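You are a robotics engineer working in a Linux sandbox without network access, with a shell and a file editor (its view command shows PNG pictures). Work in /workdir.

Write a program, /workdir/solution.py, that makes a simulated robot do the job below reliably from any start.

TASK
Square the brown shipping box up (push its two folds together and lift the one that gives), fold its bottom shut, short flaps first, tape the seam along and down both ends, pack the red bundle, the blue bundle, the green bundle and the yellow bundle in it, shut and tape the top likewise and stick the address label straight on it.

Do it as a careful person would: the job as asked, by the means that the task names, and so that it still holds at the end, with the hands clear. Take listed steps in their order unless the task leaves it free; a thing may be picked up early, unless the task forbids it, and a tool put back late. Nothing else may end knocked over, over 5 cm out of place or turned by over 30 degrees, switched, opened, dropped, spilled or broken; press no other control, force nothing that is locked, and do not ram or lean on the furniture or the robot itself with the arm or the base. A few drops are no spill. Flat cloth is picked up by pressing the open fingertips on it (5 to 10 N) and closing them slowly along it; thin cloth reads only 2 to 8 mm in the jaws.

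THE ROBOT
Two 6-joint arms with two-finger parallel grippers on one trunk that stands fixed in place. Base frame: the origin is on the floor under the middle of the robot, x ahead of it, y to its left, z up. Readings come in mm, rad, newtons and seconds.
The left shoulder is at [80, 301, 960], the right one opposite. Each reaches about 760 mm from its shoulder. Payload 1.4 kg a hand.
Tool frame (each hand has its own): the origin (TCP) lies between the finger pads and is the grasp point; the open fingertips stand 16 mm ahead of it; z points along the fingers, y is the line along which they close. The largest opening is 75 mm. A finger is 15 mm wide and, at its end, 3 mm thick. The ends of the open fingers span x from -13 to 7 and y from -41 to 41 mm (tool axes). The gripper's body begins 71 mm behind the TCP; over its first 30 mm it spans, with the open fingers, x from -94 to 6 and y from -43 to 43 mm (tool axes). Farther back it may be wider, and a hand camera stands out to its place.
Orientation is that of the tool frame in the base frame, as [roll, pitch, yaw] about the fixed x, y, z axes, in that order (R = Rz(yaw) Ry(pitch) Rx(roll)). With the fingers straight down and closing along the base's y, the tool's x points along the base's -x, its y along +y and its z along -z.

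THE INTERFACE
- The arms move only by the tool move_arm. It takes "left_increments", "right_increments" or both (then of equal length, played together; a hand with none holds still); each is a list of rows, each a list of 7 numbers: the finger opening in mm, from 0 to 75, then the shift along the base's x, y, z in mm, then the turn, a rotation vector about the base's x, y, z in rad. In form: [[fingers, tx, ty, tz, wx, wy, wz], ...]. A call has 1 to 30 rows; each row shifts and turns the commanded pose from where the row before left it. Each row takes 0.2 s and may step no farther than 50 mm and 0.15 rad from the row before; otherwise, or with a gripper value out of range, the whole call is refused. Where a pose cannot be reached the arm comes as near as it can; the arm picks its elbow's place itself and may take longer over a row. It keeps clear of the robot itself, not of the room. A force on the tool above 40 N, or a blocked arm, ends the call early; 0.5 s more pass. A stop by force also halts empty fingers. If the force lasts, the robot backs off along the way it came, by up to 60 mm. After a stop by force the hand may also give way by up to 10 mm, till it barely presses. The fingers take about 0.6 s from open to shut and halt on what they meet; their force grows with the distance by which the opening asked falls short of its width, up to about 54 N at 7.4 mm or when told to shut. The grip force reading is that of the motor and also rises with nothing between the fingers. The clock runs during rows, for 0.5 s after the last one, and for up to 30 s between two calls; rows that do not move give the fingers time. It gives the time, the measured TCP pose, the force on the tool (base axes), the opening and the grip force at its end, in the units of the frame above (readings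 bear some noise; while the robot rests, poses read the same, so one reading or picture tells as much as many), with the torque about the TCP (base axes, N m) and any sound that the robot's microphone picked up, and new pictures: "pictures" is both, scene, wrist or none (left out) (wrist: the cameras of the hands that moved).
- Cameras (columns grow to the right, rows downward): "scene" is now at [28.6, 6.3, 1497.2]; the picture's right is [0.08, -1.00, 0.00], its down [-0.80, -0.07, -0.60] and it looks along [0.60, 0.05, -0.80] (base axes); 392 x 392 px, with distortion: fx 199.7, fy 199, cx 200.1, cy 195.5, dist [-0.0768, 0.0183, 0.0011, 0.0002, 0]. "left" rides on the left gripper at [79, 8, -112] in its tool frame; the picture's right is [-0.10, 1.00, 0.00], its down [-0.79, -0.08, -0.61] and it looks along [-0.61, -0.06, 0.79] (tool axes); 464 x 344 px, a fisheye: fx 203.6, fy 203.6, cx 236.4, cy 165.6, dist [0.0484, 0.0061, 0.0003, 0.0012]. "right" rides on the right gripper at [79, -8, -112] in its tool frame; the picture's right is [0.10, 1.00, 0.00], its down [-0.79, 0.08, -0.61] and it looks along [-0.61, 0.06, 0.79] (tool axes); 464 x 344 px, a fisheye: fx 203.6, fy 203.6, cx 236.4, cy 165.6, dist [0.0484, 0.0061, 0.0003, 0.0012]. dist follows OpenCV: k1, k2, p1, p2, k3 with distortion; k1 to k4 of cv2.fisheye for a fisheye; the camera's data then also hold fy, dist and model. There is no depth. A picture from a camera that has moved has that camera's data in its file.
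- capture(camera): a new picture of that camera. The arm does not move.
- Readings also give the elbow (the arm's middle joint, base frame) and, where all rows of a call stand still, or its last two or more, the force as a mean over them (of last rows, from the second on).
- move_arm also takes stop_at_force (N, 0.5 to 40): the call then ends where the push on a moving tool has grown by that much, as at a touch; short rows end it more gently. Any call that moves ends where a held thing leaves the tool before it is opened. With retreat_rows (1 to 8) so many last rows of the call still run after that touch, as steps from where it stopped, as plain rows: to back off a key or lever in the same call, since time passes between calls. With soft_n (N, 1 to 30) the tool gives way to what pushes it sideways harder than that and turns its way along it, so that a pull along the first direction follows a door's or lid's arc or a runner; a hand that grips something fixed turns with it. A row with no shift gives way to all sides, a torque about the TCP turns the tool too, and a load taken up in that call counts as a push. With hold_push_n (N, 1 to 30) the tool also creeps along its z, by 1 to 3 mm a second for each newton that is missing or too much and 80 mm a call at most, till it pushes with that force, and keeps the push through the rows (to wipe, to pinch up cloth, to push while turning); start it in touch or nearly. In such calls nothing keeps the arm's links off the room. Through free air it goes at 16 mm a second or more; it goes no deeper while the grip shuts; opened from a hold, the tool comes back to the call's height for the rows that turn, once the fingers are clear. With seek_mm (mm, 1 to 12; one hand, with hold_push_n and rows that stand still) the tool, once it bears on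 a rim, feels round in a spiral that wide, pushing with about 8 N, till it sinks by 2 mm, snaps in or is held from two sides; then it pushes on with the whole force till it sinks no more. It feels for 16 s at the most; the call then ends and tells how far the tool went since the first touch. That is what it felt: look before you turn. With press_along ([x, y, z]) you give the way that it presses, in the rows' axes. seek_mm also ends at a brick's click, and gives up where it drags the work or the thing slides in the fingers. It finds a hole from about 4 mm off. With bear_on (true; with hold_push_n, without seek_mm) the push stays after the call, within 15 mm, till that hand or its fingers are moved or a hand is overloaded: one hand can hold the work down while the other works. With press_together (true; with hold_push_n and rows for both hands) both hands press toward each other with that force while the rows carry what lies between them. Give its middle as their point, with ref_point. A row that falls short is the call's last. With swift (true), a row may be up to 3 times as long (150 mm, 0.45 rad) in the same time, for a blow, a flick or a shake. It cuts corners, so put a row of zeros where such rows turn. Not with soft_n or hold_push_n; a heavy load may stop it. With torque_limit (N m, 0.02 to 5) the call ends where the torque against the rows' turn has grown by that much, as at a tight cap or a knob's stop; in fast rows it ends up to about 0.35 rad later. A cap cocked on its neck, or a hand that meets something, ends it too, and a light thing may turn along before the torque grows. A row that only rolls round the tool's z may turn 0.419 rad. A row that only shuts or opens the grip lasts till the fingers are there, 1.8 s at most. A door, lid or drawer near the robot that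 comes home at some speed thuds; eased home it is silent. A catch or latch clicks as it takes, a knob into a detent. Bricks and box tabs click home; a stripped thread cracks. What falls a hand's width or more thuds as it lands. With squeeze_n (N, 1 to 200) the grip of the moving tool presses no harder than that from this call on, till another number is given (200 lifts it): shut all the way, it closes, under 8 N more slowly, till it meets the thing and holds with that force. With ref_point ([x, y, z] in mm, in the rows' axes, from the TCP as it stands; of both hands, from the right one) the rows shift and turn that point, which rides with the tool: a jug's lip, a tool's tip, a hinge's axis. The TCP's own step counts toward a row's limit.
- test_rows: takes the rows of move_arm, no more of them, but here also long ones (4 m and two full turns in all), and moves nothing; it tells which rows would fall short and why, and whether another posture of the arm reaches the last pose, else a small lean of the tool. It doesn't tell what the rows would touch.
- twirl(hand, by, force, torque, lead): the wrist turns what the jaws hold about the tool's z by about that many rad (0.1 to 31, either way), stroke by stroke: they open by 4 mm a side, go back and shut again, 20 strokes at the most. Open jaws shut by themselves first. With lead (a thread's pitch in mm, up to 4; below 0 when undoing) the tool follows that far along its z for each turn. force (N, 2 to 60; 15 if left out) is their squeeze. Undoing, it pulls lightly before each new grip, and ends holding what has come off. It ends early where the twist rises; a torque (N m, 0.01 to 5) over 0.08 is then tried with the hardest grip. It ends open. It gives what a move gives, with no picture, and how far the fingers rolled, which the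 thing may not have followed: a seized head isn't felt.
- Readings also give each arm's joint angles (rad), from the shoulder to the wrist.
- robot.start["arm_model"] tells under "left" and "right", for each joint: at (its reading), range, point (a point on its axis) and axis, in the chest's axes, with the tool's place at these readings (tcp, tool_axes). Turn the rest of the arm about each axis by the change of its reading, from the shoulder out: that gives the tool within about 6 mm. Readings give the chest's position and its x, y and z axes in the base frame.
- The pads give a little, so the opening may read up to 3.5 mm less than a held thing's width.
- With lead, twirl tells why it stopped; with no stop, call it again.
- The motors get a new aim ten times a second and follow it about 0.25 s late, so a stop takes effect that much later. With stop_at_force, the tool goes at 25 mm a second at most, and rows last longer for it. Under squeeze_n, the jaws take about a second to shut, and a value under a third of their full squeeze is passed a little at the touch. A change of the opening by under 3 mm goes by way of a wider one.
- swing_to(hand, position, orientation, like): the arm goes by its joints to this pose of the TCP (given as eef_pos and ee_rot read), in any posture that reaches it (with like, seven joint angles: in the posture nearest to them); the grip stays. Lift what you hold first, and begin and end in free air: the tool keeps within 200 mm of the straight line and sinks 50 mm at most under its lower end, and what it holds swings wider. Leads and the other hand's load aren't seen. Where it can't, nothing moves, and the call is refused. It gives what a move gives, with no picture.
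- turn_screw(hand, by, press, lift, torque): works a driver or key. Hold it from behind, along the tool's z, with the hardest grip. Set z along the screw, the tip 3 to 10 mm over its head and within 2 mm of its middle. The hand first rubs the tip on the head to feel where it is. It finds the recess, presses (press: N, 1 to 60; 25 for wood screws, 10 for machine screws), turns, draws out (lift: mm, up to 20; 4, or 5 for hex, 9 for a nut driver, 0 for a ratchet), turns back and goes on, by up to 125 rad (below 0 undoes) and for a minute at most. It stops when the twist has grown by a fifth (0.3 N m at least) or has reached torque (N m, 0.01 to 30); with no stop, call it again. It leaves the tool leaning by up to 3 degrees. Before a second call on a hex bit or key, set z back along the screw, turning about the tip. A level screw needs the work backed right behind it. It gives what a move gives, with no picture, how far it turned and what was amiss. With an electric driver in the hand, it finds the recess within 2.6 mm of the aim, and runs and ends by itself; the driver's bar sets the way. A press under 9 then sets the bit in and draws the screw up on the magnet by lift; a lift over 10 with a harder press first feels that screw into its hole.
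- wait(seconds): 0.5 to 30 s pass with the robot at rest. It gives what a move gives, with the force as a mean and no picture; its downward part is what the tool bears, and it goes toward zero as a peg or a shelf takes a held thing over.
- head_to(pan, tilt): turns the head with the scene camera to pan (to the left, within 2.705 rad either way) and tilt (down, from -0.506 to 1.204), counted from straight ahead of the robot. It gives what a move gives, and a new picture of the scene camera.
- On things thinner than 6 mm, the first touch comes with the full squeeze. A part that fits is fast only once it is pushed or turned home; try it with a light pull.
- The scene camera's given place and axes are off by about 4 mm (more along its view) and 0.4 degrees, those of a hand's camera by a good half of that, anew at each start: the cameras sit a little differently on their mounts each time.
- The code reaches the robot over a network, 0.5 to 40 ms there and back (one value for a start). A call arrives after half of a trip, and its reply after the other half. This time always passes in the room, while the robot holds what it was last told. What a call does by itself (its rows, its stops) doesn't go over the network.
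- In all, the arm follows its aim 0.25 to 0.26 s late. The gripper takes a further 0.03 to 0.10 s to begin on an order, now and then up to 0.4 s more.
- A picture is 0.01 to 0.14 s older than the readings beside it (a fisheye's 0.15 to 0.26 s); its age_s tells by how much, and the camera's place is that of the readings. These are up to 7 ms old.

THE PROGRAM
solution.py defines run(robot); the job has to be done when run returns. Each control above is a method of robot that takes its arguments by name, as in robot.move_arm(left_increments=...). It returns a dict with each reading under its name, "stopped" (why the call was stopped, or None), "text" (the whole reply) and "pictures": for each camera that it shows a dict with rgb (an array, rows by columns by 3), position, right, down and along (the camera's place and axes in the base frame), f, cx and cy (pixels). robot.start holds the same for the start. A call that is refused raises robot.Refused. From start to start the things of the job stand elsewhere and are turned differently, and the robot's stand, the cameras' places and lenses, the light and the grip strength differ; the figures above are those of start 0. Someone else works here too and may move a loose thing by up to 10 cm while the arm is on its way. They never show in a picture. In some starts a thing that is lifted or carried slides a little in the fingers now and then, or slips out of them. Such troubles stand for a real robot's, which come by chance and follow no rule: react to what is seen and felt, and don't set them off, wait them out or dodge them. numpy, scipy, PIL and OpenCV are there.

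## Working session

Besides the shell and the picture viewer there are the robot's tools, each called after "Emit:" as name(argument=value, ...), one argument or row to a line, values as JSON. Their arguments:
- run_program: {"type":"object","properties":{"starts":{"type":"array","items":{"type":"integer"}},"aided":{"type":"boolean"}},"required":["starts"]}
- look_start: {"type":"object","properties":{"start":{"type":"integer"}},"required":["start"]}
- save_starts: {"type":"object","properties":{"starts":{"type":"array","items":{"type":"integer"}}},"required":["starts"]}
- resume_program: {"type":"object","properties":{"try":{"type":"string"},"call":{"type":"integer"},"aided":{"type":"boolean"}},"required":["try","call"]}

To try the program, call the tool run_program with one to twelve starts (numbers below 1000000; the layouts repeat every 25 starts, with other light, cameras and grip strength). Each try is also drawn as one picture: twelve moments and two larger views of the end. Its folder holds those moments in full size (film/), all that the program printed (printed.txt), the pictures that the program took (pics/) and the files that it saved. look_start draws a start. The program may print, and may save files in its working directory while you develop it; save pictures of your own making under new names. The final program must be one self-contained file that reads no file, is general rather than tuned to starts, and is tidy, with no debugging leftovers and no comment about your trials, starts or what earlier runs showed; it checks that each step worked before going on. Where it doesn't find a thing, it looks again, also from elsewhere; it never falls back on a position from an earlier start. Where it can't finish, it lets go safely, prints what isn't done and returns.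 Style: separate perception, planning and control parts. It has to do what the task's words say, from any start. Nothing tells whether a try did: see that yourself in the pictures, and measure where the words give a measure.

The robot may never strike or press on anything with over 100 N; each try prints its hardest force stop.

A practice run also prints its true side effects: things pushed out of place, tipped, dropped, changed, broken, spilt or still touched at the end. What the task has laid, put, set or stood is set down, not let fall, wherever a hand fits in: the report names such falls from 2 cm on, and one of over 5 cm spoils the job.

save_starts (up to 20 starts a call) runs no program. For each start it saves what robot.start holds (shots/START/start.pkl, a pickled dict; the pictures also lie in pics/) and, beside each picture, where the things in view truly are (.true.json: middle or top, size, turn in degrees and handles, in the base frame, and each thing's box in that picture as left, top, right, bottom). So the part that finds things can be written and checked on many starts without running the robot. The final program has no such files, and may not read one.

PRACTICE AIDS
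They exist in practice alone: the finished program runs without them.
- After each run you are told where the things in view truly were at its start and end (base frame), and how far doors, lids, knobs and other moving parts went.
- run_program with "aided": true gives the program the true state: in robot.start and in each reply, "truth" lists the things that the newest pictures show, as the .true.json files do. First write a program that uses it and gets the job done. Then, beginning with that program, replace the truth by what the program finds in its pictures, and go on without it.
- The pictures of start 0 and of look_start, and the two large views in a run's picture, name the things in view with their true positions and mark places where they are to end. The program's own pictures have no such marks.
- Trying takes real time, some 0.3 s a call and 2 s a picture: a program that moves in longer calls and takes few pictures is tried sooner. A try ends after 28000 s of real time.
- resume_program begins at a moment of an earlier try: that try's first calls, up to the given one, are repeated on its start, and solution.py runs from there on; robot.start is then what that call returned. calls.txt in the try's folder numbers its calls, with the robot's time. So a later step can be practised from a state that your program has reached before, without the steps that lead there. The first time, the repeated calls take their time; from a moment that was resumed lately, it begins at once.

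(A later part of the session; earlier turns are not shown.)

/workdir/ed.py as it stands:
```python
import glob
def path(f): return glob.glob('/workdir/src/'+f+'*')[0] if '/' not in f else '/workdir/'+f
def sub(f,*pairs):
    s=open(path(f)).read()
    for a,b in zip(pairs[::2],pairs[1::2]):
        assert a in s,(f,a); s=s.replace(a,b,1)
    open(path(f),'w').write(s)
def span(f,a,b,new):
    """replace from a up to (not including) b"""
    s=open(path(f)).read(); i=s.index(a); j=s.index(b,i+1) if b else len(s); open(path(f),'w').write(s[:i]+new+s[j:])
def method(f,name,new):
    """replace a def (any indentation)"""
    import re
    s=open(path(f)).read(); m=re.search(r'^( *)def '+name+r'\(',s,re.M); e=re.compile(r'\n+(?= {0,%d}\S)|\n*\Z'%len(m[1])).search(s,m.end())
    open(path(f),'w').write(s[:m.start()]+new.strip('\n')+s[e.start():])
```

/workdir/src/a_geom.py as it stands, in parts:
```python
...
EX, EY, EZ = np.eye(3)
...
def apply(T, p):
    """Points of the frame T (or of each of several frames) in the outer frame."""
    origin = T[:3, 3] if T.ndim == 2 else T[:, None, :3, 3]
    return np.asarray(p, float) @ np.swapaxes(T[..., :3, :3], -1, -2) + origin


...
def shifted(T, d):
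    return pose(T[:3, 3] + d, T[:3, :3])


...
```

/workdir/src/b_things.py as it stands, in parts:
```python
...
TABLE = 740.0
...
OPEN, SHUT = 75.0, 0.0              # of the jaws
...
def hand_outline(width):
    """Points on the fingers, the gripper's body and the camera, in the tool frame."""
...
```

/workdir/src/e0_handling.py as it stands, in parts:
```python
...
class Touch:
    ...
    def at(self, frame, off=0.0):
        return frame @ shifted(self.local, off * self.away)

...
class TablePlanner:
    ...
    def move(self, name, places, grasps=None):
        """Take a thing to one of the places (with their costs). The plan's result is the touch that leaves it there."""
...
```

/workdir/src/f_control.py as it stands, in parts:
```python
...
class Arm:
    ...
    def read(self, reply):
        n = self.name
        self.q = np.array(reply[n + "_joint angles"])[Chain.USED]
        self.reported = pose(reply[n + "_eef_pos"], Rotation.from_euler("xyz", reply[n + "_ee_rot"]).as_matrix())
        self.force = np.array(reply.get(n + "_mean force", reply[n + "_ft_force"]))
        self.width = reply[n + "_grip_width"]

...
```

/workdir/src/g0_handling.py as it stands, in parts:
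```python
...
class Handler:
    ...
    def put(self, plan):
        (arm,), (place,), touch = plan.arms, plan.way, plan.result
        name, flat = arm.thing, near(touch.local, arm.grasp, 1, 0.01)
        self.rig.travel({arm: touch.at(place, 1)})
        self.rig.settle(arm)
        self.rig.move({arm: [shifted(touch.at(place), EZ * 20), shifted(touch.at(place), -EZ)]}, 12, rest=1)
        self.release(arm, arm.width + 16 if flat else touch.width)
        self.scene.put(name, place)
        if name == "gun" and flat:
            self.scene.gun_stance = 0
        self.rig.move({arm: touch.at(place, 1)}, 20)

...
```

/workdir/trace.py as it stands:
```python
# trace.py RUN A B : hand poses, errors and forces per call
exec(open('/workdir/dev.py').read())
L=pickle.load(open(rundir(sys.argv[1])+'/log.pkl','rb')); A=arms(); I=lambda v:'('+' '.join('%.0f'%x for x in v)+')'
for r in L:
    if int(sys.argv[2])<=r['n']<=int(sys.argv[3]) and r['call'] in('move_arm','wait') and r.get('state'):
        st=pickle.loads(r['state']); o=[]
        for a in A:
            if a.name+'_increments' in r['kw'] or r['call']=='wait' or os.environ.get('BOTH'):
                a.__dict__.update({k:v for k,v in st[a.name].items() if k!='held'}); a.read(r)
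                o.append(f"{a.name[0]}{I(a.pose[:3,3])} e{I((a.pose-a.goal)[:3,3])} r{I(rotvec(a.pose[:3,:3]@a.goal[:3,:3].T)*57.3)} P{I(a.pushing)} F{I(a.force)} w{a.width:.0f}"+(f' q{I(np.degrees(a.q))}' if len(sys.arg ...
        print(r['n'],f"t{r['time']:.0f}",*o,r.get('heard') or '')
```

```bash
cd /workdir && for s in 112 79 71 58 131; do echo "#### $s"; grep -n "Trying again" -B3 runs/079_start$s/out.txt | grep -v "File\|^[0-9]*-    " | cut -c1-220; done; python3 trace.py 079_start112 288 299
```

```text
#### 112
64-  [295] STOP stopped in row 1 (right hand): the force on the tool passed its limit at 40 N (the readings are from after the stop); the commanded pose is now the measured one
65-  [295] ! stops so far: 1, the hardest at 40 N
66-  [295] ! stopped in row 1 (right hand): the force on the tool passed its limit at 40 N (the readings are from after the stop); the commanded pose is now the measured one
67:Trying again: the robot stopped a move (stopped in row 1 (right hand): the force on the tool passed its limit at 40 N (the readings are from after the stop); the commanded pose is now the measured one).
#### 79
110-[558] see1 box [459  24] -27 moved2 err[-9  5  1] kb90 kt32 lt82 lw88 rb90 rt92 tilt90
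111-[560] see1 box [460  23] -28 moved1 err[-9  4  0] kb90 kt32 fb90 lt82 lw88 rb90 rt92 tilt90
112-[566] see1 box [462  15] -28 moved8 err[-9  3 -1] kb90 kt45 fb90 lt84 lw88 rb90 rt92 tilt90
113:Trying again: a long flap jams.
#### 71
117-[555] see1 box [466  82] -25 moved3 err[2 0 0] kb90 fb90 rb90 tilt90
118-[563] see1 box [473  -6] -76 moved4 err[ 2 -1  2] kb90 fb90 lb90 rb90 tilt90
119-[565] see1 box [472  -9] -77 moved3 err[ 1 -3  1] fb90 lb90 lw88 rb90 tilt90
120:Trying again: the right short flap doesn't fold far enough.
#### 58
16-[131] see1 box [456 -25] 4 moved1 err[ 5 -3  0]  tilt0
17-[133] see1 box [456 -25] 4 moved0 err[ 5 -3  0]  tilt0
18-[144] see1 box [450 -24] 1 moved11 err[ 5 -2 -1]  tilt0
19:Trying again: the flat box doesn't slide.
#### 131
78-== 8 packing the blue bundle [357] t=569
79-[359] see1 box [431  91] -25 moved2  tilt90
80-[364] see2 blue [503 536] -1 moved2 err[-7  6  2] 
81:Trying again: the fingers came down on top of the blue bundle.
288 t433 r(223 153 1017) e(2 0 -2) r(-0 -0 0) P(0 0 0) F(1 -0 -3) w22 
289 t437 r(159 28 1062) e(1 -0 0) r(0 0 0) P(0 0 0) F(1 1 -4) w22 snap
290 t440 l(502 120 1010) e(2 -2 5) r(-1 -1 0) P(0 0 0) F(-5 -1 -2) w45 
291 t445 l(198 559 999) e(-2 -1 -1) r(-0 -0 -0) P(0 0 0) F(2 2 2) w45 
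292 t460 r(324 -251 831) e(-2 1 -0) r(0 -0 -0) P(0 0 0) F(0 -0 -3) w22 
293 t462 r(330 -261 763) e(1 -4 6) r(-1 -0 0) P(0 0 0) F(-2 1 6) w22 
294 t463 r(330 -260 762) e(0 -3 5) r(-1 -0 0) P(0 0 0) F(-3 2 12) w22 
295 t464 r(329 -260 759) e(0 0 0) r(0 0 0) P(0 0 0) F(-3 2 11) w38 
296 t465 l(197 558 999) e(-0 -0 0) r(-0 0 -0) P(0 0 0) F(-0 -1 -1) w59 r(331 -258 760) e(2 1 1) r(0 -0 0) P(0 0 0) F(-1 -0 -0) w52 
297 t466 l(197 558 999) e(-0 -0 0) r(-0 0 -0) P(0 0 0) F(1 -1 0) w59 r(336 -257 822) e(7 3 2) r(1 -1 0) P(0 0 0) F(0 0 -2) w52 
```

```bash
cd /workdir && cat src/e2_top.py; cat src/e0_handling.py
```

```text
# ============================================================================
# Planning: flaps, tape, packing and the label
# ============================================================================
def folding(box, k, turn, angle):
    """Shut fingers on the outside of flap k, in the frame of the box's foot. On short flaps they face each other."""
    pitch = np.interp(angle, (0, 90, 135, 150), (60, 42, 25, 19)) if k < 2 else np.interp(angle, (0, 90), (60, 50))
    axes = box.HINGES[k][:3, :3] @ rz(180 + turn) @ ry(-pitch) @ DOWN
    point = apply(box.flap(k, angle), (2, (-28, 28, 0, 0)[k], 66))
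    return placed(point, axes, (np.interp(angle, (30, 50), (-13, 6)), 0, 16))


def straddling(box, pitch, angle):
    """The open left hand: its right fingertip is on the left long flap, the other comes down beside the wall."""
    return placed(apply(box.flap(2, angle), (2, 0, 61)), rx(-25) @ ry(-pitch) @ DOWN, RIGHT_NAIL)


def pinching(box, k, aside, turn, pitch, angle):
    """The jaws on flap k, that far along it from its middle."""
    return box.flap(k, angle) @ pose((0, aside, 61), rz(turn) @ ry(-pitch) @ DOWN)


def rolling(box, along_seam, height, tilt):
    """The tape gun, with its roller that far toward the robot from the lid's middle, and that high over it."""
    return placed(apply(box.lid, (-along_seam, 0, height)), ry(tilt) @ rx(90), ROLLER)


def label_grasp(camera, turn, pitch=0.0):
    """The right hand's jaws over and under the label's near end, in the label's frame. Camera is 1 (left) or -1."""
    corner, aside = (KNUCKLE, -10 * camera) if camera * turn >= 0 else (NAIL, 10 * camera)
    return placed((-36, aside - 0.3 * turn, 0), ry(pitch) @ rz(turn) @ aim(EX, camera * EY), corner)


def laying(box, side, slope, height):
    """The label's frame, when its near end is that high over the lid and its far end dips to its place."""
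    ahead = 102 - math.sqrt(102 ** 2 - min(height, 55) ** 2)
    return box.foot @ placed(apply(box.lid, (ahead - 45, side, height)), ry(slope), -45 * EX)


def slipping_off(T):
    """The way by which the hand at T draws its lower finger from under the label, and leaves."""
    back = -unit(T[:3, 2] * (1, 1, 0))
    return [shifted(T, 48 * back), shifted(T, 56 * back + (0, -15, 30))]


class Planner(BoxPlanner):
    SLOTS = ((42, 12, 0), (-30, -5, 0), (42, 12, 1), (-30, -5, 1))      # a bundle's y in the box, its tilt, its layer

    def flaps(self, jobs):
        """Hands fold flaps in: {arm: (flap, start angle, end angle)}. The result is each one's pose for an angle."""
        box = self.scene.box

        def options(arm, k, start, end):
            if k == 2:
                width, manners = OPEN, [(partial(straddling, box, pitch), pitch - 30) for pitch in (12, 20, 30, 40)]
            else:
                width, manners = SHUT, [(partial(folding, box, k, turn * arm.side), turn - 15 * (k > 1))
                                        for turn in (0, 15, 28, 38)]
            for posing, odd in manners:
                touch = Touch(arm, posing(start), width, box.flap(k, start)[:3, 0] * 25)
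                poses = [box.foot @ posing(angle) for angle in np.linspace(start, end, 6)]
                sweeps = self.sweeps(arm, [touch.at(box.foot, 1), *poses], width, "box")
                yield (touch, k, posing), 0.2 * abs(odd), sweeps

        chosen = [choose(options(arm, *job), "fold the flaps") for arm, job in jobs.items()]
        return Plan([touch for touch, *_ in chosen], result={touch.arm: manner for touch, *manner in chosen})

    def swing(self, foot, bends):
        """The left hand pinches a flap and swings the box by it, after bending it to one of the bends, if any."""
        box, options = self.scene.box, []
        grips = [(2, 103, -90, pitch, 34, 1.5 * abs(pitch - 66)) for pitch in (66, 56, 74) if box.upper[1]]
        if not (bends and grips):
            grips += [(k, aside, turn, pitch, 70, 0.2 * pitch + 0.1 * abs(aside) + 3 * k)
                      for k, aside, turn, pitch
                      in product([2] if bends else range(4), (0, 45, -45), (90, -90), (0, 15, 30))
                      if not box.upper[k] and (k > 1 or not aside)]
        for (k, *manner, width, cost), (back, up) in product(grips, ((55, 0), (15, 48))):
            start, posing = box.upper[k], partial(pinching, box, k, *manner)
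            touch = Touch(self.left, posing(start), width,
                          EZ * (up + 15 * (width > 50)) - back * posing(start)[:3, 2])
            for held in bends or [start]:
                after = box.bent(k, max(0.56 * held, start)).changed(foot=foot)
                way = [*(box.foot @ posing(angle) for angle in np.linspace(start, held, 5)),
                       *(frame @ posing(np.clip(held, 0, 51)) for frame in between(box.foot, foot, 6)),
                       foot @ posing(after.upper[k])]
                way.append(way[-1] @ inv(touch.local) @ touch.at(pose(), 1))
                options.append((Plan([touch], way, after), cost + 0.15 * up - 4 * abs(held - start),
                                self.sweeps(self.left, [touch.at(box.foot, 1), *way], width, "box")))
        return choose(options, "turn the box by a flap")

    @cached_property
    def taping_feet(self):
        """At the station, or so far to its left that the gun finds room beside the box."""
        for farthest, aside, yaw in ((455, -5, -27), (447, 25, -25), (440, 50, -24)):
            feet = self.feet(yaw, aside, min(0, farthest - self.station[0]))
            if len(self.free_places("gun", [Block(feet[0][0], (270, 200, 400))], True, ("box", *BUNDLES))) > 8:
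                break
        return feet

    def can_tape(self):
        farthest = self.scene.box.foot @ rolling(self.scene.box, -175, 10, 87) @ self.TAPING_GRASP
        return Sweep(self.right, [farthest], OPEN).reach() > 5

    def hold(self, beside=False):
        """The left hand holds both long flaps down at their near end, or just the box, beside the seam."""
        box, options = self.scene.box, []
        ways = (product((0, -30), [68], (-70, -58, -45), (55, 62)) if beside else
                product([-78], [0], (-25, -15), (42, 50)))
        for x, y, turn, pitch in ways:
            local = box.lid @ placed((x, y, 0), rz(turn) @ ry(-pitch) @ DOWN, NAIL)
            touch = Touch(self.left, local, *((45, (0, 0, 30)) if beside else (OPEN, (0, 0, 70))))
            options.append((Plan([touch]), 0.1 * (turn + pitch - x),
                            self.sweeps(self.left, touch.way_in(box.foot), touch.width, "box")))
        return choose(options, "hold the box")

    def parting(self):
        """From the foot of the tape's near end, the gun draws away till the tape parts."""
        box, arm, options = self.scene.box, self.right, []
        for far, aside, tilt in product((175, 200, 225), (-135, -105), (55, 70, 85)):
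            guns = [rolling(box, 160, -58, 42), shifted(rolling(box, far, -40, tilt), EY * aside)]
            way = between(*(box.foot @ gun @ arm.grasp for gun in guns), 4)
            if math.hypot(far - 124, aside) > 135:
                options.append((way, 0.05 * tilt,
                                [Sweep(arm, way, arm.width, self.scene.blocks("table"), None, allow=8)]))
        return best_few(options, 1, -np.inf)[0][1]

    def lowering(self, grasp):
        """Options for taking the next bundle down into the box: tool poses in the frame of the box's foot.

        The bundles go to the far end, so that the near short flap can be creased down past them.
        """
        y, tilt, layer = self.SLOTS[len(self.scene.packed)]
        foot, inside = self.scene.box.foot, self.scene.only("box", *self.scene.packed)
        for pitch, lean in product((0, -8), (0, 12, 22)):
            axes = rx(tilt) @ ry(-pitch) @ rz(0 if grasp[0, 0] < 0 else 180)
            height = 8 + 34 * layer - (PARTS["red"][0].corners() @ axes[2]).min()
            down = pose((34, y, height), axes) @ grasp
            top = pose(down[:3, 3] + (0, -0.4 * y, 200 - 34 * layer), ry(-lean) @ down[:3, :3])
            way = between(top, shifted(down, EZ * 15), 5) + [shifted(down, EX * (6 + 14 * layer))]
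            poses = [foot @ T for T in way]
            yield way, 0.1 * lean - 0.4 * pitch, [
                Sweep(self.left, poses, 50, inside, allow=12),
                Sweep(self.left, poses[:-1], 45, inside, [PARTS["red"][0].at(inv(grasp))], allow=10)]

    def take_for_packing(self, name):
        return choose(((Plan([touch]), cost - merit, sweeps) for merit, touch in self.grasps(name, (18, 24), (4,))
                       for _, cost, sweeps in self.lowering(touch.local)), f"pack the {NAMES[name]}")

    @property
    def packing_place(self):
        return pose(self.spot(max(425, self.scene.places["table"][0, 3] + 105), 90, 165), rz(-25))

    def peering(self):
        """The left hand over the open box, with its camera looking in."""
        return self.scene.box.foot @ pose((-10, 0, 235), ry(-22) @ DOWN)

    def gun_returns(self, home):
        points, things = footprint(PARTS["gun"]), self.scene.blocks("gun", "table")
        return [(nudged(home, x, y, 0), 0.3 * math.hypot(x, y)) for x, y in product((-18, 0, 18), (-22, 0, 22))
                if self.room_at(points, [nudged(home, x, y, 0)], things) > 6]

    def peeling(self, manner, without):
        """Options for taking the label. The steeper the hand, the wider it opens to get a finger under it."""
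        feeder = self.scene.frame("feeder")
        for pitch in (15, 22, 28, 35, 42):
            local = label_grasp(*manner, pitch)
            touch = Touch(self.right, local, 22 + 0.65 * pitch, -34 * local[:3, 2])
            poses = touch.way_in(feeder)
            yield touch, 0.5 * (pitch - 15), [
                *self.sweeps(self.right, poses + [shifted(poses[-1], EZ * 110)], touch.width, "feeder", *without),
                Sweep(self.right, poses, touch.width, self.scene.only("feeder")[:1], allow=4, gain=5)]

    def peelings(self, *without):
        """The handiest ways to take the label, were these things gone: (merit, plan). The result is the grasp."""
        for camera, turns in ((1, (20, 30, 38, 45)), (1, (10, 0, -15)), (-1, (0, -12, -25, -35, -45))):
            ways = [(merit - 0.2 * abs(turn - 32), Plan([touch], result=label_grasp(camera, turn)))
                    for turn in turns
                    for merit, touch in best_few(self.peeling((camera, turn), without), 1, 3 + 4 * len(without))]
            if ways:
                return ways
        return []

    def sticking(self, box, grasp):
        """Options for laying the label: its side of the seam, its slope, and the turn of the hand that presses it."""
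        for side, slope, turn in product((-40, 42), (19, 26, 33), (-65, -90, -115)):
            poses = [laying(box, side, slope, h) @ grasp for h in (110, 50, 15)]
            poses += slipping_off(poses[-1])
            presses = [self.smoothing(x, y, turn).at(box.foot, off)
                       for x, y, off in ((30, side, 0), (30, side + 120, 2), (-32, side, 0))]
            low = Sweep(self.right, poses[2:], 8, [part.at(box.foot) for part in box.parts], gain=4)
            pressing = Sweep(self.left, presses, 24, self.scene.only(*self.FIXED))
            yield (side, slope, turn), 0.5 * (slope - 19) - 0.1 * turn, [
                *self.sweeps(self.right, poses, 8, "box", "gun"), low, pressing, Meeting(low, pressing)]

    def label_plans(self, box, peelings):
        """Those of the peelings after which the label can be laid on this box, the best first."""
        plans = [(a + b, plan) for a, plan in peelings for b, _ in best_few(self.sticking(box, plan.result), 1, 6)]
        return [plan for _, plan in sorted(plans, key=lambda p: -p[0])]

    def take_label(self):
        for plan in self.label_plans(self.scene.box, self.peelings()):
            return plan
        raise NoRoom("there is no room or reach to take the label and lay it on the box")

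    def label_feet(self):
        """Where the box could stand for labelling and, at a high cost, on its way there."""
        peelings = self.peelings("gun", "box")
        return [(foot, cost + 0.4 * abs(yaw) + 80 * (not self.label_plans(self.scene.box.changed(foot=foot), peelings)))
                for yaw in (0, 12, 24, 36) for foot, cost in self.feet(yaw, aside=70)[:3]]

    def smoothing(self, x, y, turn):
        """The left hand's fingertips on the lid."""
        return Touch(self.left, self.scene.box.lid @ placed((x, y, 0), rz(turn) @ ry(-GRIPPING) @ DOWN, NAIL),
                     24, (0, 0, 30))


# ============================================================================
# Planning: moving things about on the table
# ============================================================================
class Touch:
    """A hand on a thing: its pose in the thing's frame, its opening, and its way off in the thing's axes."""

    def __init__(self, arm, local, width, away=None, thicker=6):
        self.arm, self.local, self.width = arm, local, width
        self.thicker = thicker      # by how much the thing may be thicker here than where it is usually held
        self.away = 45 * EZ - 30 * local[:3, 2] if away is None else vec(*away)

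    def at(self, frame, off=0.0):
        return frame @ shifted(self.local, off * self.away)

    def way_in(self, frame):
        return [self.at(frame, off) for off in (1, 0.6, 0.3, 0)]


class Plan:
    """The hands on a thing, and the frames through which they take it."""

    def __init__(self, touches, way=(), result=None):
        self.touches, self.way, self.result = list(touches), list(way), result
        self.arms = [t.arm for t in self.touches]


def footprint(parts, margin=0.0):
    return np.vstack([type(p)(p.place, 2 * p.half + (0, 2 * margin, 0)).filling(30) for p in parts if p.half[2]])


class TablePlanner:
    """Chooses grasps, and places for the flat box, the bundles and the tape gun."""
    FIXED = ("leaflet", "feeder")
    TAPING_GRASP = pose((40, 0, -6), ry(-10) @ rz(180) @ DOWN)      # the only way round that reaches the box's ends
    GUN_LOOKOUT = pose((370, -410, 1000), rz(35) @ ry(-15) @ DOWN)

    def __init__(self, left, right, scene):
        self.left, self.right, self.scene = left, right, scene

    def arm_for(self, name):
        return self.left if name in BUNDLES else self.right

    def spot(self, x, y, margin):
        """A point on the table, taken a little nearer if the instruction card stands within the margin behind it."""
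        edge = apply(self.scene.places["leaflet"], np.outer(np.linspace(-1, 1, 20), EY * LEAFLET.half))
        return vec(np.clip(edge[np.abs(edge[:, 1] - y) < 100, 0].min(initial=np.inf) - margin, x - 22, x), y, TABLE)

    @property
    def station(self):
        """Where the box is worked on."""
        return self.spot(np.clip(self.scene.places["table"][0, 3] + 120, 435, 470), 25, 170)

    @staticmethod
    def parked(arm):
        """Out of the scene camera's view."""
        return pose((200, 560 * arm.side, 1000), rz(50 * arm.side) @ DOWN)

    def vantage_points(self):
        """Tool poses from which both hand cameras see the flat box and the instruction card, in varied postures."""
        target = self.scene.box.foot[:3, 3] + (90, 0, 20)

        def looking(arm, x, y, z, roll):
            eye = vec(x, y * arm.side, z)
            return placed(eye, aim(target - eye, -EZ) @ rz(roll * arm.side) @ ry(18), (79, 0, -112))

        cameras = [(450, 400, 930, 0), (450, 280, 1000, 45), (250, 250, 1000, 90),
                   (250, 100, 1000, -90), (250, -50, 1000, 0), (250, 250, 1000, -90)]
        return [{self.left: looking(self.left, *cameras[a]), self.right: looking(self.right, *cameras[b])}
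                for a, b in ((2, 5), (1, 3), (0, 4), (4, 0), (3, 1), (5, 2))]

    def lookouts(self, name):
        """A hand, and poses from which its camera sees what the box may hide from the head."""
        arm = self.arm_for(name)
        return arm, [pose((x, y * arm.side, 960), rz(turn * arm.side) @ ry(-pitch) @ DOWN)
                     for x, y, turn, pitch in ((440, 320, -30, 10), (260, 400, 0, -10))]

    def way_out(self, arm):
        """A short straight way to more room."""
        T, things = arm.goal, self.scene.blocks()
        if Sweep(arm, [T], arm.grip, things, None).room() > 2 * ROOMY:
            return T
        ways = [60 * unit(up * EZ - back * T[:3, 2] + aside * arm.side * EY)
                for up, back, aside in ((1, 0, 0), (1, 1, 0), (0, 1, 0), (1, 0, 2), (1, 1, 1))]
        options = [(shifted(T, way), 0, [Sweep(arm, [shifted(T, way / 2), shifted(T, way)], arm.grip, things, None)])
                   for way in ways]
        return best_few(options, 1, -np.inf)[0][1]

    def sweeps(self, arm, poses, width, *without, held=()):
        """The poses against the things, and against the table, which the hand may come closer to."""
        return [Sweep(arm, poses, width, self.scene.only("table"), allow=1.0, gain=4.0),
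                Sweep(arm, poses, width, self.scene.blocks("table", *without), held)]

    def room_at(self, points, places, blocks):
        """For each place of a thing, how far its points stay from the blocks, and its middle from the table's rim."""
        points = apply(np.array(places), points)
        top = self.scene.only("table")[0]
        inside = -top.excess(apply(inv(top.place), points.mean(1)))[:, :2].max(1)
        return np.minimum(inside - 48, clearance(points, 0, blocks))

    def in_the_way(self, name, zone):
        return clearance(apply(self.scene.frame(name), footprint(self.scene.parts(name))), 0, zone) < 0

    def neighbours(self, name):
        """The box and the bundles that lie close to a bundle, the nearest first."""
        points = apply(self.scene.frame(name), footprint(PARTS[name]))
        gaps = {other: min(block.distance(points).min() for block in self.scene.only(other))
                for other in ("box", *BUNDLES)
                if other != name and other not in self.scene.packed and self.scene.knows(other)}
        return [other for other in sorted(gaps, key=gaps.get) if gaps[other] < 150]

    def grasps(self, name, pitches=(0, 15, 30, 42, 50), offsets=(0, -25, -45), place=None):
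        """The best ways (merit, touch) to take a bundle or the gun where it lies, or the best one at a given place."""
        def option(local, width, cost):
            touch = Touch(self.arm_for(name), local, width)
            return touch, cost, self.sweeps(touch.arm, touch.way_in(place), width, name)

        place, count = (self.scene.frame(name), 8) if place is None else (place, 1)
        if name == "gun":
            options = [option(pose((u, 0, -4), ry(-pitch) @ DOWN), width, 0.05 * (pitch - u - width))
                       for pitch, u, width in product(pitches, (30, 10), (55, 42)) if not self.scene.gun_stance]
            return best_few(options, count) or best_few(self.fallen_gun_grasps(pitches, place), 3 * count)
        return best_few((option(pose(R=rz(turn)) @ placed((u, 0, -8), ry(-pitch) @ DOWN, NAIL), width,
                                -0.1 * u - 0.5 * (width - 72))
                         for turn, pitch, u, width in product((0, 180), pitches, offsets, (72, 60))), count)

    def fallen_gun_grasps(self, pitches, place):
        """Options for taking the gun by its handle from any side, or by its roll if it stands on edge."""
        arm, stance, gun = self.right, self.scene.stance("gun"), [part.at(place) for part in self.scene.parts("gun")]
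        spots = [(EX * u, slant, abs(slant) / 5, 54) for u in (45, 10, -25) for slant in (0, -20, 20, -36, 36)]
        if abs(stance[2, 2]) < 0.5:
            spots.append((ROLL, 0, 32, OPEN))
        for (point, slant, short, width), turn, pitch in product(spots, (0, 180), pitches):
            axes = rz(turn) @ rx(slant) @ ry(-pitch) @ DOWN
            touch = Touch(arm, placed(apply(stance, point), axes, EZ * short), width, thicker=width - 34)
            way = touch.way_in(place)
            yield touch, 0.3 * abs(slant) - 0.04 * point[0], [
                *self.sweeps(arm, way, width, "gun"), Sweep(arm, way, width, gun, gain=3.0)]

    def taping_grasp(self):
        return Touch(self.right, self.TAPING_GRASP, 55, (-8, 0, 58))

    def take_gun(self):
        touch = self.taping_grasp()
        sweeps = self.sweeps(self.right, touch.way_in(self.scene.frame("gun")), touch.width, "gun")
        return choose([(Plan([touch]), 0, sweeps)], "take the tape gun")

    def free_places(self, name, zone, for_use=False, without=()):
        """Places outside the zone, each with a cost that is low if the thing can be taken there for its use."""
        arm, height = (self.right, 29) if name == "gun" else (self.left, 17)
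        radii, turns = ((range(230, 561, 25), (-112, -98, -85, -72, -35, 0, 35, 72, 85, 98, 112)) if name == "gun" else
                        (range(290, 511, 27), (-30, 0, 30, 150, 180, 210)))
        places = np.array([pose((*arm.chain.base[:2], TABLE + height), rz(way)) @ pose(EX * radius, rz(turn))
                           for radius in radii for way in np.arange(-70, 70, 1500 / radius) for turn in turns])
        things, points = self.scene.blocks(name, "table", *without), footprint(PARTS[name])
        places = places[self.room_at(points[::9], places, things + zone) > -20]
        room = np.minimum(self.room_at(points, places, things) - 8, self.room_at(points, places, zone))
        if name == "gun":
            ways = places[:, None] @ np.array(self.taping_grasp().way_in(pose()))
            spare = MM_PER_RAD * arm.chain.slack(arm.solve(ways, rough=True)).min(1)
            spare = np.minimum(spare, arm_clearance(arm, arm.solve(ways[:, -1]), things, 55, ()))
        else:
            spare = clearance(apply(places, footprint(PARTS[name], 18)), 0, things)
        costs = 12 * ramp(spare, 22, 8) + 20 * (spare < 8) + 6 * ramp(room, 20, 6)
        fit = (room > 6) & ((costs <= 20) | (not for_use))
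        near_rim = ramp(self.room_at(points, places, []), 75, 10)       # should it slip, it would fall to the floor
        return list(zip(places[fit], (costs + 5 * near_rim)[fit]))

    def leavings(self, name, touch):
        """Ways to set a thing down: the touch, the parts in the hand that may jut out of its place, and a cost.

        If the hand can't lay the gun flat, it leaves it to tip over onto its side plate, or at least stands it on edge.
        """
        arm, grasp = touch.arm, inv(self.scene.stance(name)) @ touch.local
        body = apply(grasp, [point for point in hand_outline(OPEN) if point[2] < -30])
        if name != "gun" or body[:, 2].min() > -17:
            return [(Touch(arm, grasp, min(touch.width, 62)), (), 0)]
        held, width = [part.at(inv(grasp)) for part in PARTS[name]], min(touch.width + 10, OPEN)
        stances = [(propped(lean, edge), cost)
                   for lean, cost in ((25, 0), (40, 3), (55, 8), (90, 60)) for edge in GUN_EDGES]
        return [(Touch(arm, stance @ grasp, width, 20 * EZ - 65 * (stance @ grasp)[:3, 2]), held, cost)
                for stance, cost in stances + [(GUN_STANCES[1], 120)] if apply(stance, body)[:, 2].min() > -17]

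    def move(self, name, places, grasps=None):
        """Take a thing to one of the places (with their costs). The plan's result is the touch that leaves it there."""
        now = grasps[0][1].arm.goal if grasps else self.scene.frame(name)
        places = sorted(((place, cost + 0.01 * gap(now, place)[0]) for place, cost in places), key=lambda p: p[1])
        frames, things = np.reshape([place for place, _ in places], (-1, 4, 4)), self.scene.blocks("table", name)
        ways = [(touch, leaving, held, cost - merit) for merit, touch in grasps or self.grasps(name)
                for leaving, held, cost in self.leavings(name, touch)]
        options = []
        for touch, leaving, held, awkward in ways:
            reached = touch.arm.chain.slack(touch.arm.solve(frames @ leaving.local, rough=True)) > 0
            options += [(Plan([touch], [place], leaving), cost + awkward,
                         [Sweep(touch.arm, leaving.way_in(place), leaving.width, things, held)])
                        for place, cost in list(compress(places, reached))[:min(250, 2000 // len(ways))]]
        return choose(options, f"move the {NAMES[name]}")

    def pressings(self, name, out):
        """Touches on top of a thing, with their costs. The axes `out`, in its frame, have x away from the shoulder."""
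        arm, spots = self.arm_for(name), [(vec(u, 0, 17), abs(u) / 12) for u in (-48, -25, 0, 25, 48)]
        if name == "gun":
            stance = self.scene.stance(name)
            top = apply(stance, ROLL) + EZ * (55 - 28 * abs(stance[2, 2]))
            spots = [(top - out[:, 0] * nearer, nearer / 6) for nearer in (0, 30)]
        for pitch, (spot, odd) in product((12, 30, 38, 45), spots):
            yield (Touch(arm, placed(spot, out @ ry(-pitch) @ DOWN, NAIL), 24),
                   odd + np.interp(pitch, (12, GRIPPING, 45), (4, 0, 5)))
        if name in BUNDLES:     # on its side the hand reaches farther: one finger presses, one hangs before the rim
            body, ahead = PARTS[name][0], out[:, 0]
            for pitch, side, (spot, odd) in product((36, 42), (1, -1), spots[::2]):
                to_rim = ((body.half + spot * np.sign(ahead)) / (np.abs(ahead) + 1e-6)).min()
                hanging, width = spot - out @ (to_rim + 6, 0, 28), 28 / math.sin(rad(pitch))
                local = placed(hanging, out @ ry(-pitch) @ DOWN @ rz(90 * side), (-3, -side * width / 2, 16))
                if body.distance(hanging) > 4:
                    yield Touch(arm, local, width), odd + 0.2 * pitch

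    def rake(self, name, zone):
        """Press on a thing that can't be grasped where it lies, and draw it nearer and into line with the arm."""
        now, parts = self.scene.frame(name), self.scene.parts(name)
        arm, things = self.arm_for(name), self.scene.blocks(name, "table")
        out, turns = rz(bearing(now[:3, 3] - arm.chain.base)), [0] if name == "gun" else range(-50, 51, 25)
        ways, options = [], []
        for heading, far, turn in product((*range(-90, 91, 15), *range(120, 241, 30)), (40, 80, 120, 170), turns):
            way = between(now, nudged(now, *(out @ rz(heading) @ EX * -far)[:2], turn), 5)
            room = self.room_at(footprint(parts), way, things)
            if room[1:].min() > min(room[0] - 1, 8):
                reach = way[-1][:2, 3] - arm.chain.base[:2]
                askew = abs(wrap(bearing(way[-1][:3, 0]) - bearing(reach), 180))
                beside = self.room_at(footprint(parts, 18), way[-1:], things + zone)[0]
                awkward = max(0, math.hypot(*reach) + 2 * askew - 570, 320 - math.hypot(*reach))
                ways.append((0.15 * awkward + 12 * ramp(beside, 15, -15) + 0.02 * far, way))
        touches = [(touch, odd) for touch, odd in self.pressings(name, now[:3, :3].T @ out)
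                   if Sweep(arm, [touch.at(now)], touch.width).reach() > 0]
        for cost, way in sorted(ways, key=lambda w: w[0])[:50]:
            merit = max([-10, *(merit for merit, _ in self.grasps(name, (10, 30, 48), (0, -45), way[-1]))])
            for touch, odd in touches:
                poses = [touch.at(now, 1), *(touch.at(frame) for frame in way)]
                options.append((Plan([touch], way[1:]), cost + odd - merit, self.sweeps(arm, poses, touch.width, name)))
        return choose(options, f"draw the {NAMES[name]} nearer")
```

```bash
cd /workdir && cat > /tmp/e.py <<'EOF'
exec(open('/workdir/ed.py').read())
sub('g0','''        self.rig.move({arm: [shifted(touch.at(place), EZ * 20), shifted(touch.at(place), -EZ)]}, 12, rest=1)
''','''        spare = apply(touch.at(place), hand_outline(OPEN))[:, 2].min() - TABLE
        self.rig.move({arm: [shifted(touch.at(place), EZ * up) for up in (20, max(-1, 3 - spare))]}, 12, rest=1)
''')
EOF
python3 /tmp/e.py; cat fk.sh; cat fake.py | head -80; grep -n "def hand_outline" -A22 src/*.py | cut -d- -f3- | head -40
```

```text
# compact fake: only failures and unusual warnings
cd /workdir; python3 fake.py "$@" 2>&1 | sed "s/ [pd]:[a-z]*//g; s/'fold[0-9]*.fold:apart': -[1-4],\? \?//; s/'smooth[0-9]*.smooth:apart': -[1-5],\? \?//; s/'[a-z_0-9.]*:.slack': -1,\? \?//g" | grep -v "ok \({}\)\? t=" | tail -${T:-30}
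# planning check with an ideal robot and ideal eyes: fake.py LAYOUTS...
exec(open('/workdir/dev.py').read())
import time,traceback
class Fake:
    Refused=RuntimeError
    def __init__(f): s=f.start=start(0); f.r=dict(s); f.C=chains(); f.m={h:np.array(s[h+'_joint angles'])[Chain.USED] for h in HANDS}; f.t=0
    def wait(f,seconds): f.t+=seconds; return f.r
    def head_to(f,**k): return f.r
    def swing_to(f,**k): f.r.update(stopped=None); return f.r
    fault=None; calls=0; shear=42
    def move_arm(f,**k):
        before={h:a.q.copy() for h,a in f.rig.arms.items()}; r=f.move0(**k); f.calls+=1
        if f.fault and k and f.fault(f):
            h=[h for h in HANDS if h+'_increments' in k][-1]; a=f.rig.arms[h]; r['stopped']=f'stopped ({h} hand): force'; r['heard']=''
            st=[x for x in traceback.extract_stack() if 'src/g' in x.filename]; f.last='>'.join(x.name+str(x.lineno) for x in st[1:])
            if a.load and f.R.random()<.6:
                T=a.goal@inv(a.grasp); P=pose((*T[:2,3],TABLE+(29 if a.thing=='gun' else 17)),rz(bearing(T[:3,0]))); S=f.rig.scene
                if (clearance(apply(P,footprint(PARTS[a.thing])),0,S.blocks('table'))>3 and S.only('table')[0].distance(apply(P,(60*(a.thing=='gun'),0,-35)))<0) or a.thing!='gun' and (np.abs((inv(S.box.foot)@P)[:2,3])<(100,70)).all():
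                    r['stopped']=f'stopped ({h} hand): the held thing left'; f.dropped[a.thing]=P; f.last+=' DROP'
        return r
    def move0(f,**k):
        for h,a in f.rig.arms.items():
            f.r[h+'_joint angles']=list(np.insert(a.aimed,2,0)); w=a.grip; S=f.rig.scene
            if w==0:
                n=a.thing or min(S.places,key=lambda n:gap(S.places[n],a.goal)[0])
                w=Handler.GRIPPED[n][0] if n in Handler.GRIPPED and (a.thing or gap(S.places[n],a.goal)[0]<70) else 2.6
                if h=='right' and min([b.distance(a.goal[:3,3]) for b in S.only('gun')]+[99])<5: w=22
            f.r[h+'_grip_width']=w
        f.t+=.5+.2*max(len(k.get(h+'_increments',[])) for h in HANDS); f.r.update(text='',stopped=None,heard='rip'); return f.r
def jitter(S,seed):
    R=np.random.default_rng(seed)
    for n in NAMES:
        old=S.frame(n)
        for _ in range(30):
            d=R.uniform(-1,1,3)*((45,45,90) if n in BUNDLES else (25,25,8)); S.put(n,nudged(old,*d))
            P=apply(S.frame(n),footprint(S.parts(n)))
            if clearance(P,0,S.blocks(n,'table'))>12 and (S.only('table')[0].distance(P*(1,1,0)+(0,0,735))<0).all() and np.hypot(*(S.frame(n)[:2,3]-(60,300 if n in BUNDLES else -300)))<700: break
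        else: S.put(n,old)
def rich(x):
    if isinstance(x,dict):
        d={k:rich(v) for k,v in x.items() if k!='__class'}
        if '__class' not in x: return d
        c=globals()[x['__class']]; o=c.__new__(c); o.__dict__.update(d); return o
    return type(x)(rich(v) for v in x) if isinstance(x,(list,tuple)) else x
def restore(job,run,call):
    L=[r for r in load(run) if r['n']<=call]; st=rich(pickle.loads(L[-1]['state']))
    for a in job.arms: a.__dict__.update(st[a.name])
    job.rig.head_mount=st['head']; job.scene.__dict__.update(st['scene']); job.__dict__.update(st['job']); return L
def go(i,seed=0,show=None,at=None):
    S=layout(i); f=Fake(); job=Job(f); f.rig=job.rig
    if seed: jitter(S,seed*100+i)
    job.scene.__dict__.update(S.__dict__); job.gun_home=S.places['gun']; sc=job.scene
    R=np.random.default_rng(i+seed*100)
    for a in job.arms: a.offsets=np.radians([.4,.4,.6,2.5,1,3])*R.normal(size=6); a.shift=R.normal(size=3)*(8,3,3)
    job.views=lambda *a,**k:[]; job.eyes.find=lambda n,v,*a,**k:sc.knows(n); log=[]
    def shear(v,g): sc.box=g[0] if g[0].upright else g[0].raised(f.shear) if g[0].shear>60 else g[-1]; return sc.box.shear
    job.eyes.shear=shear; exec(open('/workdir/fake_eyes.py').read(),globals(),locals())
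    for m in('pick','drag'):
        def w(n,*a,_f=getattr(job,m),_m=m,**k): r=_f(n,*a,**k); log.append(_m[0]+':'+n[:3] if _m=='pick' or n=='box' else 'RAKE%.0f'%deg(math.acos(-a[0].touches[0].local[2,2]))); return r
        setattr(job,m,w)
    def _st(_f=job.stick):
        g=job.right.grasp; log.append('L(%d %.0f y%.0f %s)'%(np.sign(g[1,0]),bearing(g[:3,2]),sc.box.yaw,_bf(job.plan.sticking(sc.box,g),1,-99)[0][1])) if os.environ.get('LAB') else 0; return _f()
    job.stick=_st
    play=job.rig.play; warn={}
    def checked(tracks,*a,**k):
        st=[x for x in traceback.extract_stack() if 'src/' in x.filename]; n=max(map(len,tracks.values()))
        if st[-1].name!='travel':
            Q={a:np.array([tracks[a][min(i,len(tracks[a])-1)][0] if a in tracks else a.aimed for i in range(n)])[::-3] for a in job.arms}
            w={'apart':arms_apart(job.left,Q[job.left],job.right,Q[job.right]).min()}
            for a in tracks:
                p,r=a.outline(Q[a]); w[a.name[0]+'slack']=deg(a.chain.slack(Q[a]).min())-1; w[a.name[0]+'body']=arm_clearance(a,Q[a],[]).min()-5
                for nm in sc.places:
                    if nm!='table' and gap(sc.places[nm],a.goal)[0]>110: w[a.name[0]+nm]=clearance(p,r,sc.only(nm)).min()
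            g=[x for x in st if 'src/g' in x.filename]; g=([x for x in g if 'g1' in x.filename][-1:] or g[1:2])+g[-1:]
            for key,v in w.items():
                if v<0: key=f'{g[0].name}{g[0].lineno}.{g[1].name}:{key}'; warn[key]=min(warn.get(key,0),round(v))
        return play(tracks,*a,**k) if False else play(tracks,**k)
    job.rig.play=checked
    job.rig.view=lambda *a,**k:None
    job.park(*job.arms); t0=time.process_time(); res='ok'; ims=[topview(sc,f'{i}/{seed}')]
src/b_things.py:210:def hand_outline(width):
    """Points on the fingers, the gripper's body and the camera, in the tool frame."""
    parts = []
    for s in np.linspace(0, 1, 8):
        across = vec(width / 2, width / 2 + 3 + 27 * s)
        parts.append(lattice(np.linspace(-13 - 77 * s, 6, 2 + int(6 * s)), np.r_[across, -across], [16 - 71 * s]))
    parts.append(lattice(np.linspace(-94, 6, 7), np.linspace(-45, 45, 6), [-71, -101]))
    turn = np.linspace(0, 2 * np.pi, 10, endpoint=False)
    parts += [np.c_[34 * np.cos(turn) - 44, 34 * np.sin(turn), np.full(10, z)] for z in (-118, -135)]
    parts.append(lattice([73, 97], [-14, 0, 14], [-103, -127]))
    parts.append(lattice(np.arange(10, 70, 12), [-5, 5], [-118]))
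    return np.vstack(parts)


LIMB_RADII = np.r_[np.full(6, 45.0), np.full(6, 38.0), 42, 42, 36]


def limb_outline(points, axes, sense):
    """Middles of balls that fill the upper arm (the first six), the forearm and the wrist."""
    s = np.linspace(0, 1, 6, endpoint=False)[:, None]
    shoulder, elbow, knuckle, wrist = (points[..., k:k + 1, :] for k in (1, 2, 3, 4))
    motor = wrist - 45 * sense * axes[..., 4:5, :]
    return np.concatenate([shoulder + s * (elbow - shoulder), elbow + s * (knuckle - elbow), knuckle, wrist, motor], -2)
```

```bash
cd /workdir && time python3 fake.py 20/0 2>&1 | tail -30 | cut -c1-200; cat src/e1_box.py
```

```text
20/0 FAIL 13 sticking the label on: there is no room or reach to take the label and lay it on the box @approach91<peel488<label463 box[435.  95.] 0 p:gun p:red d:box p:gun p:red p:blu p:gre p:yel p:ye
# ============================================================================
# Planning: squaring and turning the box
# ============================================================================
FOLD_STOP = placed((-20, 207, -1), rx(-40) @ DOWN, TIP)     # the shut left hand at the flat box's left fold
FOLD_FINGER = vec(0, -OPEN / 2, 16)                         # the right hand's fingertip behind the right fold


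def fold_lift(shear, up=0.0):
    """The open right hand astride the right fold, in the flat box's frame, when the box is raised to that shear."""
    c, s = math.cos(rad(shear)), math.sin(rad(shear))
    point = (np.interp(shear, (30, 90), (-20, -8)), -35 - 170 * c - 4 * s,
             up + 170 * s - np.interp(shear, (14, 40), (5, 13)))
    return placed(point, ry(-np.interp(shear, (30, 90), (0, 30))) @ rx(13) @ DOWN, FOLD_FINGER)


def lifting(flat, shear, newtons=0.0, down=0.0, up=0.0):
    """The right hand's pose and push at the fold of a box that lay flat there."""
    return flat.foot @ fold_lift(shear, up), flat.foot[:3, :3] @ (0, newtons, -down)


def bracing(flat, newtons):
    """The left hand's pose and push against it."""
    return flat.foot @ FOLD_STOP, flat.foot[:3, :3] @ (0, -newtons, -3 - newtons / 20)


class BoxPlanner(TablePlanner):
    """Adds what is done to the box as a whole."""

    def squaring(self):
        box = self.scene.box
        flat = inv(box.foot) @ box.raised(Carton.FLAT).foot
        return Plan([Touch(self.left, flat @ shifted(FOLD_STOP, EY * 10), SHUT, (0, 5, 60)),
                     Touch(self.right, flat @ shifted(fold_lift(box.shear), EY * -10), OPEN, (0, 0, 70))])

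    def squaring_place(self):
        """Where the flat box is best squared up."""
        now, fixed = self.scene.box.foot, self.scene.only(*self.FIXED)
        nearest = max(440, self.scene.places["table"][0, 3] + 100)
        options = []
        for x, y, yaw in product((0, 20, 40, -15, -30), range(-80, 101, 20), (0, 8, -6)):
            foot = pose((nearest + x, y, TABLE), rz(yaw))
            room = clearance(apply(np.array(between(now, foot, 6)), footprint(FLAT_BOX.parts)), 0, fixed)
            if room[1:].min() > min(room[0] - 1, 10):
                cost = 0.03 * (max(x, -20 * x) + abs(y + 20)) + 0.3 * max(yaw, -6 * yaw)
                options.append((foot, 0.02 * gap(now, foot)[0] + cost, [
                    Sweep(self.left, [foot @ FOLD_STOP], SHUT, fixed),
                    Sweep(self.right, [foot @ fold_lift(a) for a in (2, 30, 60, 90, 115, 138)], OPEN, fixed)]))
        return choose(options, "square the box up")

    @property
    def folding_place(self):
        return pose(self.spot(max(self.station[0], 458), -5, 135), rz(-78))

    def work_zone(self):
        """The part of the table that the box and the hands need once it is square."""
        return [Drum(self.station, (350, 350, 200)), Block(self.station + (20, 0, 0), (180, 480, 200)),
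                Block(self.folding_place, (265, 195, 200))]

    def squaring_zone(self, foot):
        flat = [Block(frame, (290, 425, 200)) for frame in between(self.scene.box.foot, foot, 5)[1:]]
        hands = [Block(foot @ pose((-15, 265, 0)), (220, 120, 200)), Block(foot @ pose((0, -235, 0)), (180, 60, 200))]
        return flat + hands + self.turning_zone(foot @ FLAT_BOX.raised(90).foot)

    @staticmethod
    def turning_zone(foot):
        return [Block(foot @ pose((-20, 0, 0)), (115, 630, 200))]

    def slide(self, foot):
        """Both hands press on the flat box and draw it to a place."""
        now = self.scene.box.foot
        way = between(now, foot, 5)

        def options(arm):
            for x, y, pitch, turn in product((0, -35), (110, 150), (20, 28, GRIPPING), (0, -25 * arm.side)):
                point = (x, y * arm.side, 11 - 3 * arm.side * y / 205)
                touch = Touch(arm, placed(point, rz(turn) @ ry(-pitch) @ DOWN, NAIL), 40)
                touch.away[2] += 170 * math.sin(rad(self.scene.box.shear - Carton.FLAT))
                poses = [touch.at(now, 1), *(touch.at(frame) for frame in way), touch.at(foot, 1)]
                yield touch, 0.05 * (pitch + abs(x)), self.sweeps(arm, poses, touch.width, "box")

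        return Plan([choose(options(arm), "slide the flat box") for arm in (self.left, self.right)], way[1:])

    def feet(self, yaw, aside=0.0, ahead=0.0):
        """Places at and about the station, with their costs."""
        return [(pose(self.station + (x + ahead, y + aside, 0), rz(yaw)), 0.2 * math.hypot(x, y))
                for x, y in ((0, 0), (-20, 0), (20, 0), (0, -30), (0, 30))]

    def turn(self, angle, feet):
        for _, plan in sorted(self.turns(self.scene.box, angle, feet), key=lambda o: -o[0]):
            return plan
        raise NoRoom("there is no room or reach to turn the box")

    def turning_feet(self, ends):
        """Where the box could stand for a quarter turn."""
        return [(foot, cost) for foot, cost in self.feet(0) + self.feet(0, aside=70)
                if any(self.turns(self.scene.box.changed(foot=foot), 90, ends))]

    def turns(self, box, angle, feet):
        """Ways (merit, plan) to squeeze the box, tip it away from the robot by the angle, and set it on a foot.

        The hands take it near the side that goes up, so that it hangs right even if it pivots on the fingertips.
        """
        depth, half, _ = np.abs(box.stance) @ (box.LENGTH, box.WIDTH, box.HEIGHT - box.CARD) / 2
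        middle = apply(box.middle, EZ * 13.5 * ((box.lower == box.SHUT) * 2.3 - (box.upper == box.SHUT)))
        if angle:
            middle -= (min(60, depth - 15), 0, -8 if box.upright else 4)
        shares = np.linspace(0, 1, 7)
        for (foot, cost), pivot in product(feet, (0, 10, 20) if angle else [0]):
            boxes = [box.changed(foot=blend(box.foot, foot, s), stance=ry(angle * s) @ box.stance) for s in shares]
            resting = [b.foot @ b.middle @ inv(box.middle) @ placed(middle, ry(-pivot * s), middle)
                       for b, s in zip(boxes, shares)]
            way = [box.foot, *(shifted(frame, EZ * 14 * (angle > 0)) for frame in resting), resting[-1]]
            best = [best_few(self.squeezes(arm, middle + EY * half * arm.side, way, angle), 1)
                    for arm in (self.left, self.right)]
            room = clearance(apply(np.array(way[2:]), footprint(box.parts)), 0, self.scene.blocks("box", "table")).min()
            if all(best) and room > 3:
                (a, left), (b, right) = best[0][0], best[1][0]
                yield (min(a, b, room) - cost - abs(pivot - 10 * box.upright) / 2,
                       Plan([left, right], way[1:], boxes[-1].settled()))

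    def squeezes(self, arm, point, way, angle):
        manners = [(pitch, -EX, NAIL, abs(pitch - 23)) for pitch in (10, 15, 19, 23, 27, 33, 42, 55)]
        if not angle:
            manners += [(pitch, EX, KNUCKLE, 0) for pitch in (30, 45, 60, 75, 90)]
        for slant, (pitch, camera, edge, cost) in product((20, 27, GRIPPING, 44)[:3 if angle else 4], manners):
            fingers = (math.sin(rad(slant)), -arm.side * math.cos(rad(slant)), 0)
            axes = ry(pitch) @ rx(3 * arm.side * (angle > 0)) @ aim(fingers, camera)
            touch = Touch(arm, placed(point, axes, edge), 20 if angle else 66, (0, 30 * arm.side, 0))
            poses = [touch.at(way[0], 1), *(touch.at(frame) for frame in way), touch.at(way[-1], 1)]
            yield touch, 0.1 * (abs(slant - 31) + (cost if angle else 90 - pitch)) + 12 * (slant > GRIPPING), [
                *self.sweeps(arm, poses, touch.width, "box"),
                Sweep(arm, poses[1:2], touch.width, self.scene.only("box"), allow=ROOMY)]


real	0m52.930s
user	0m51.880s
sys	0m1.033s
```

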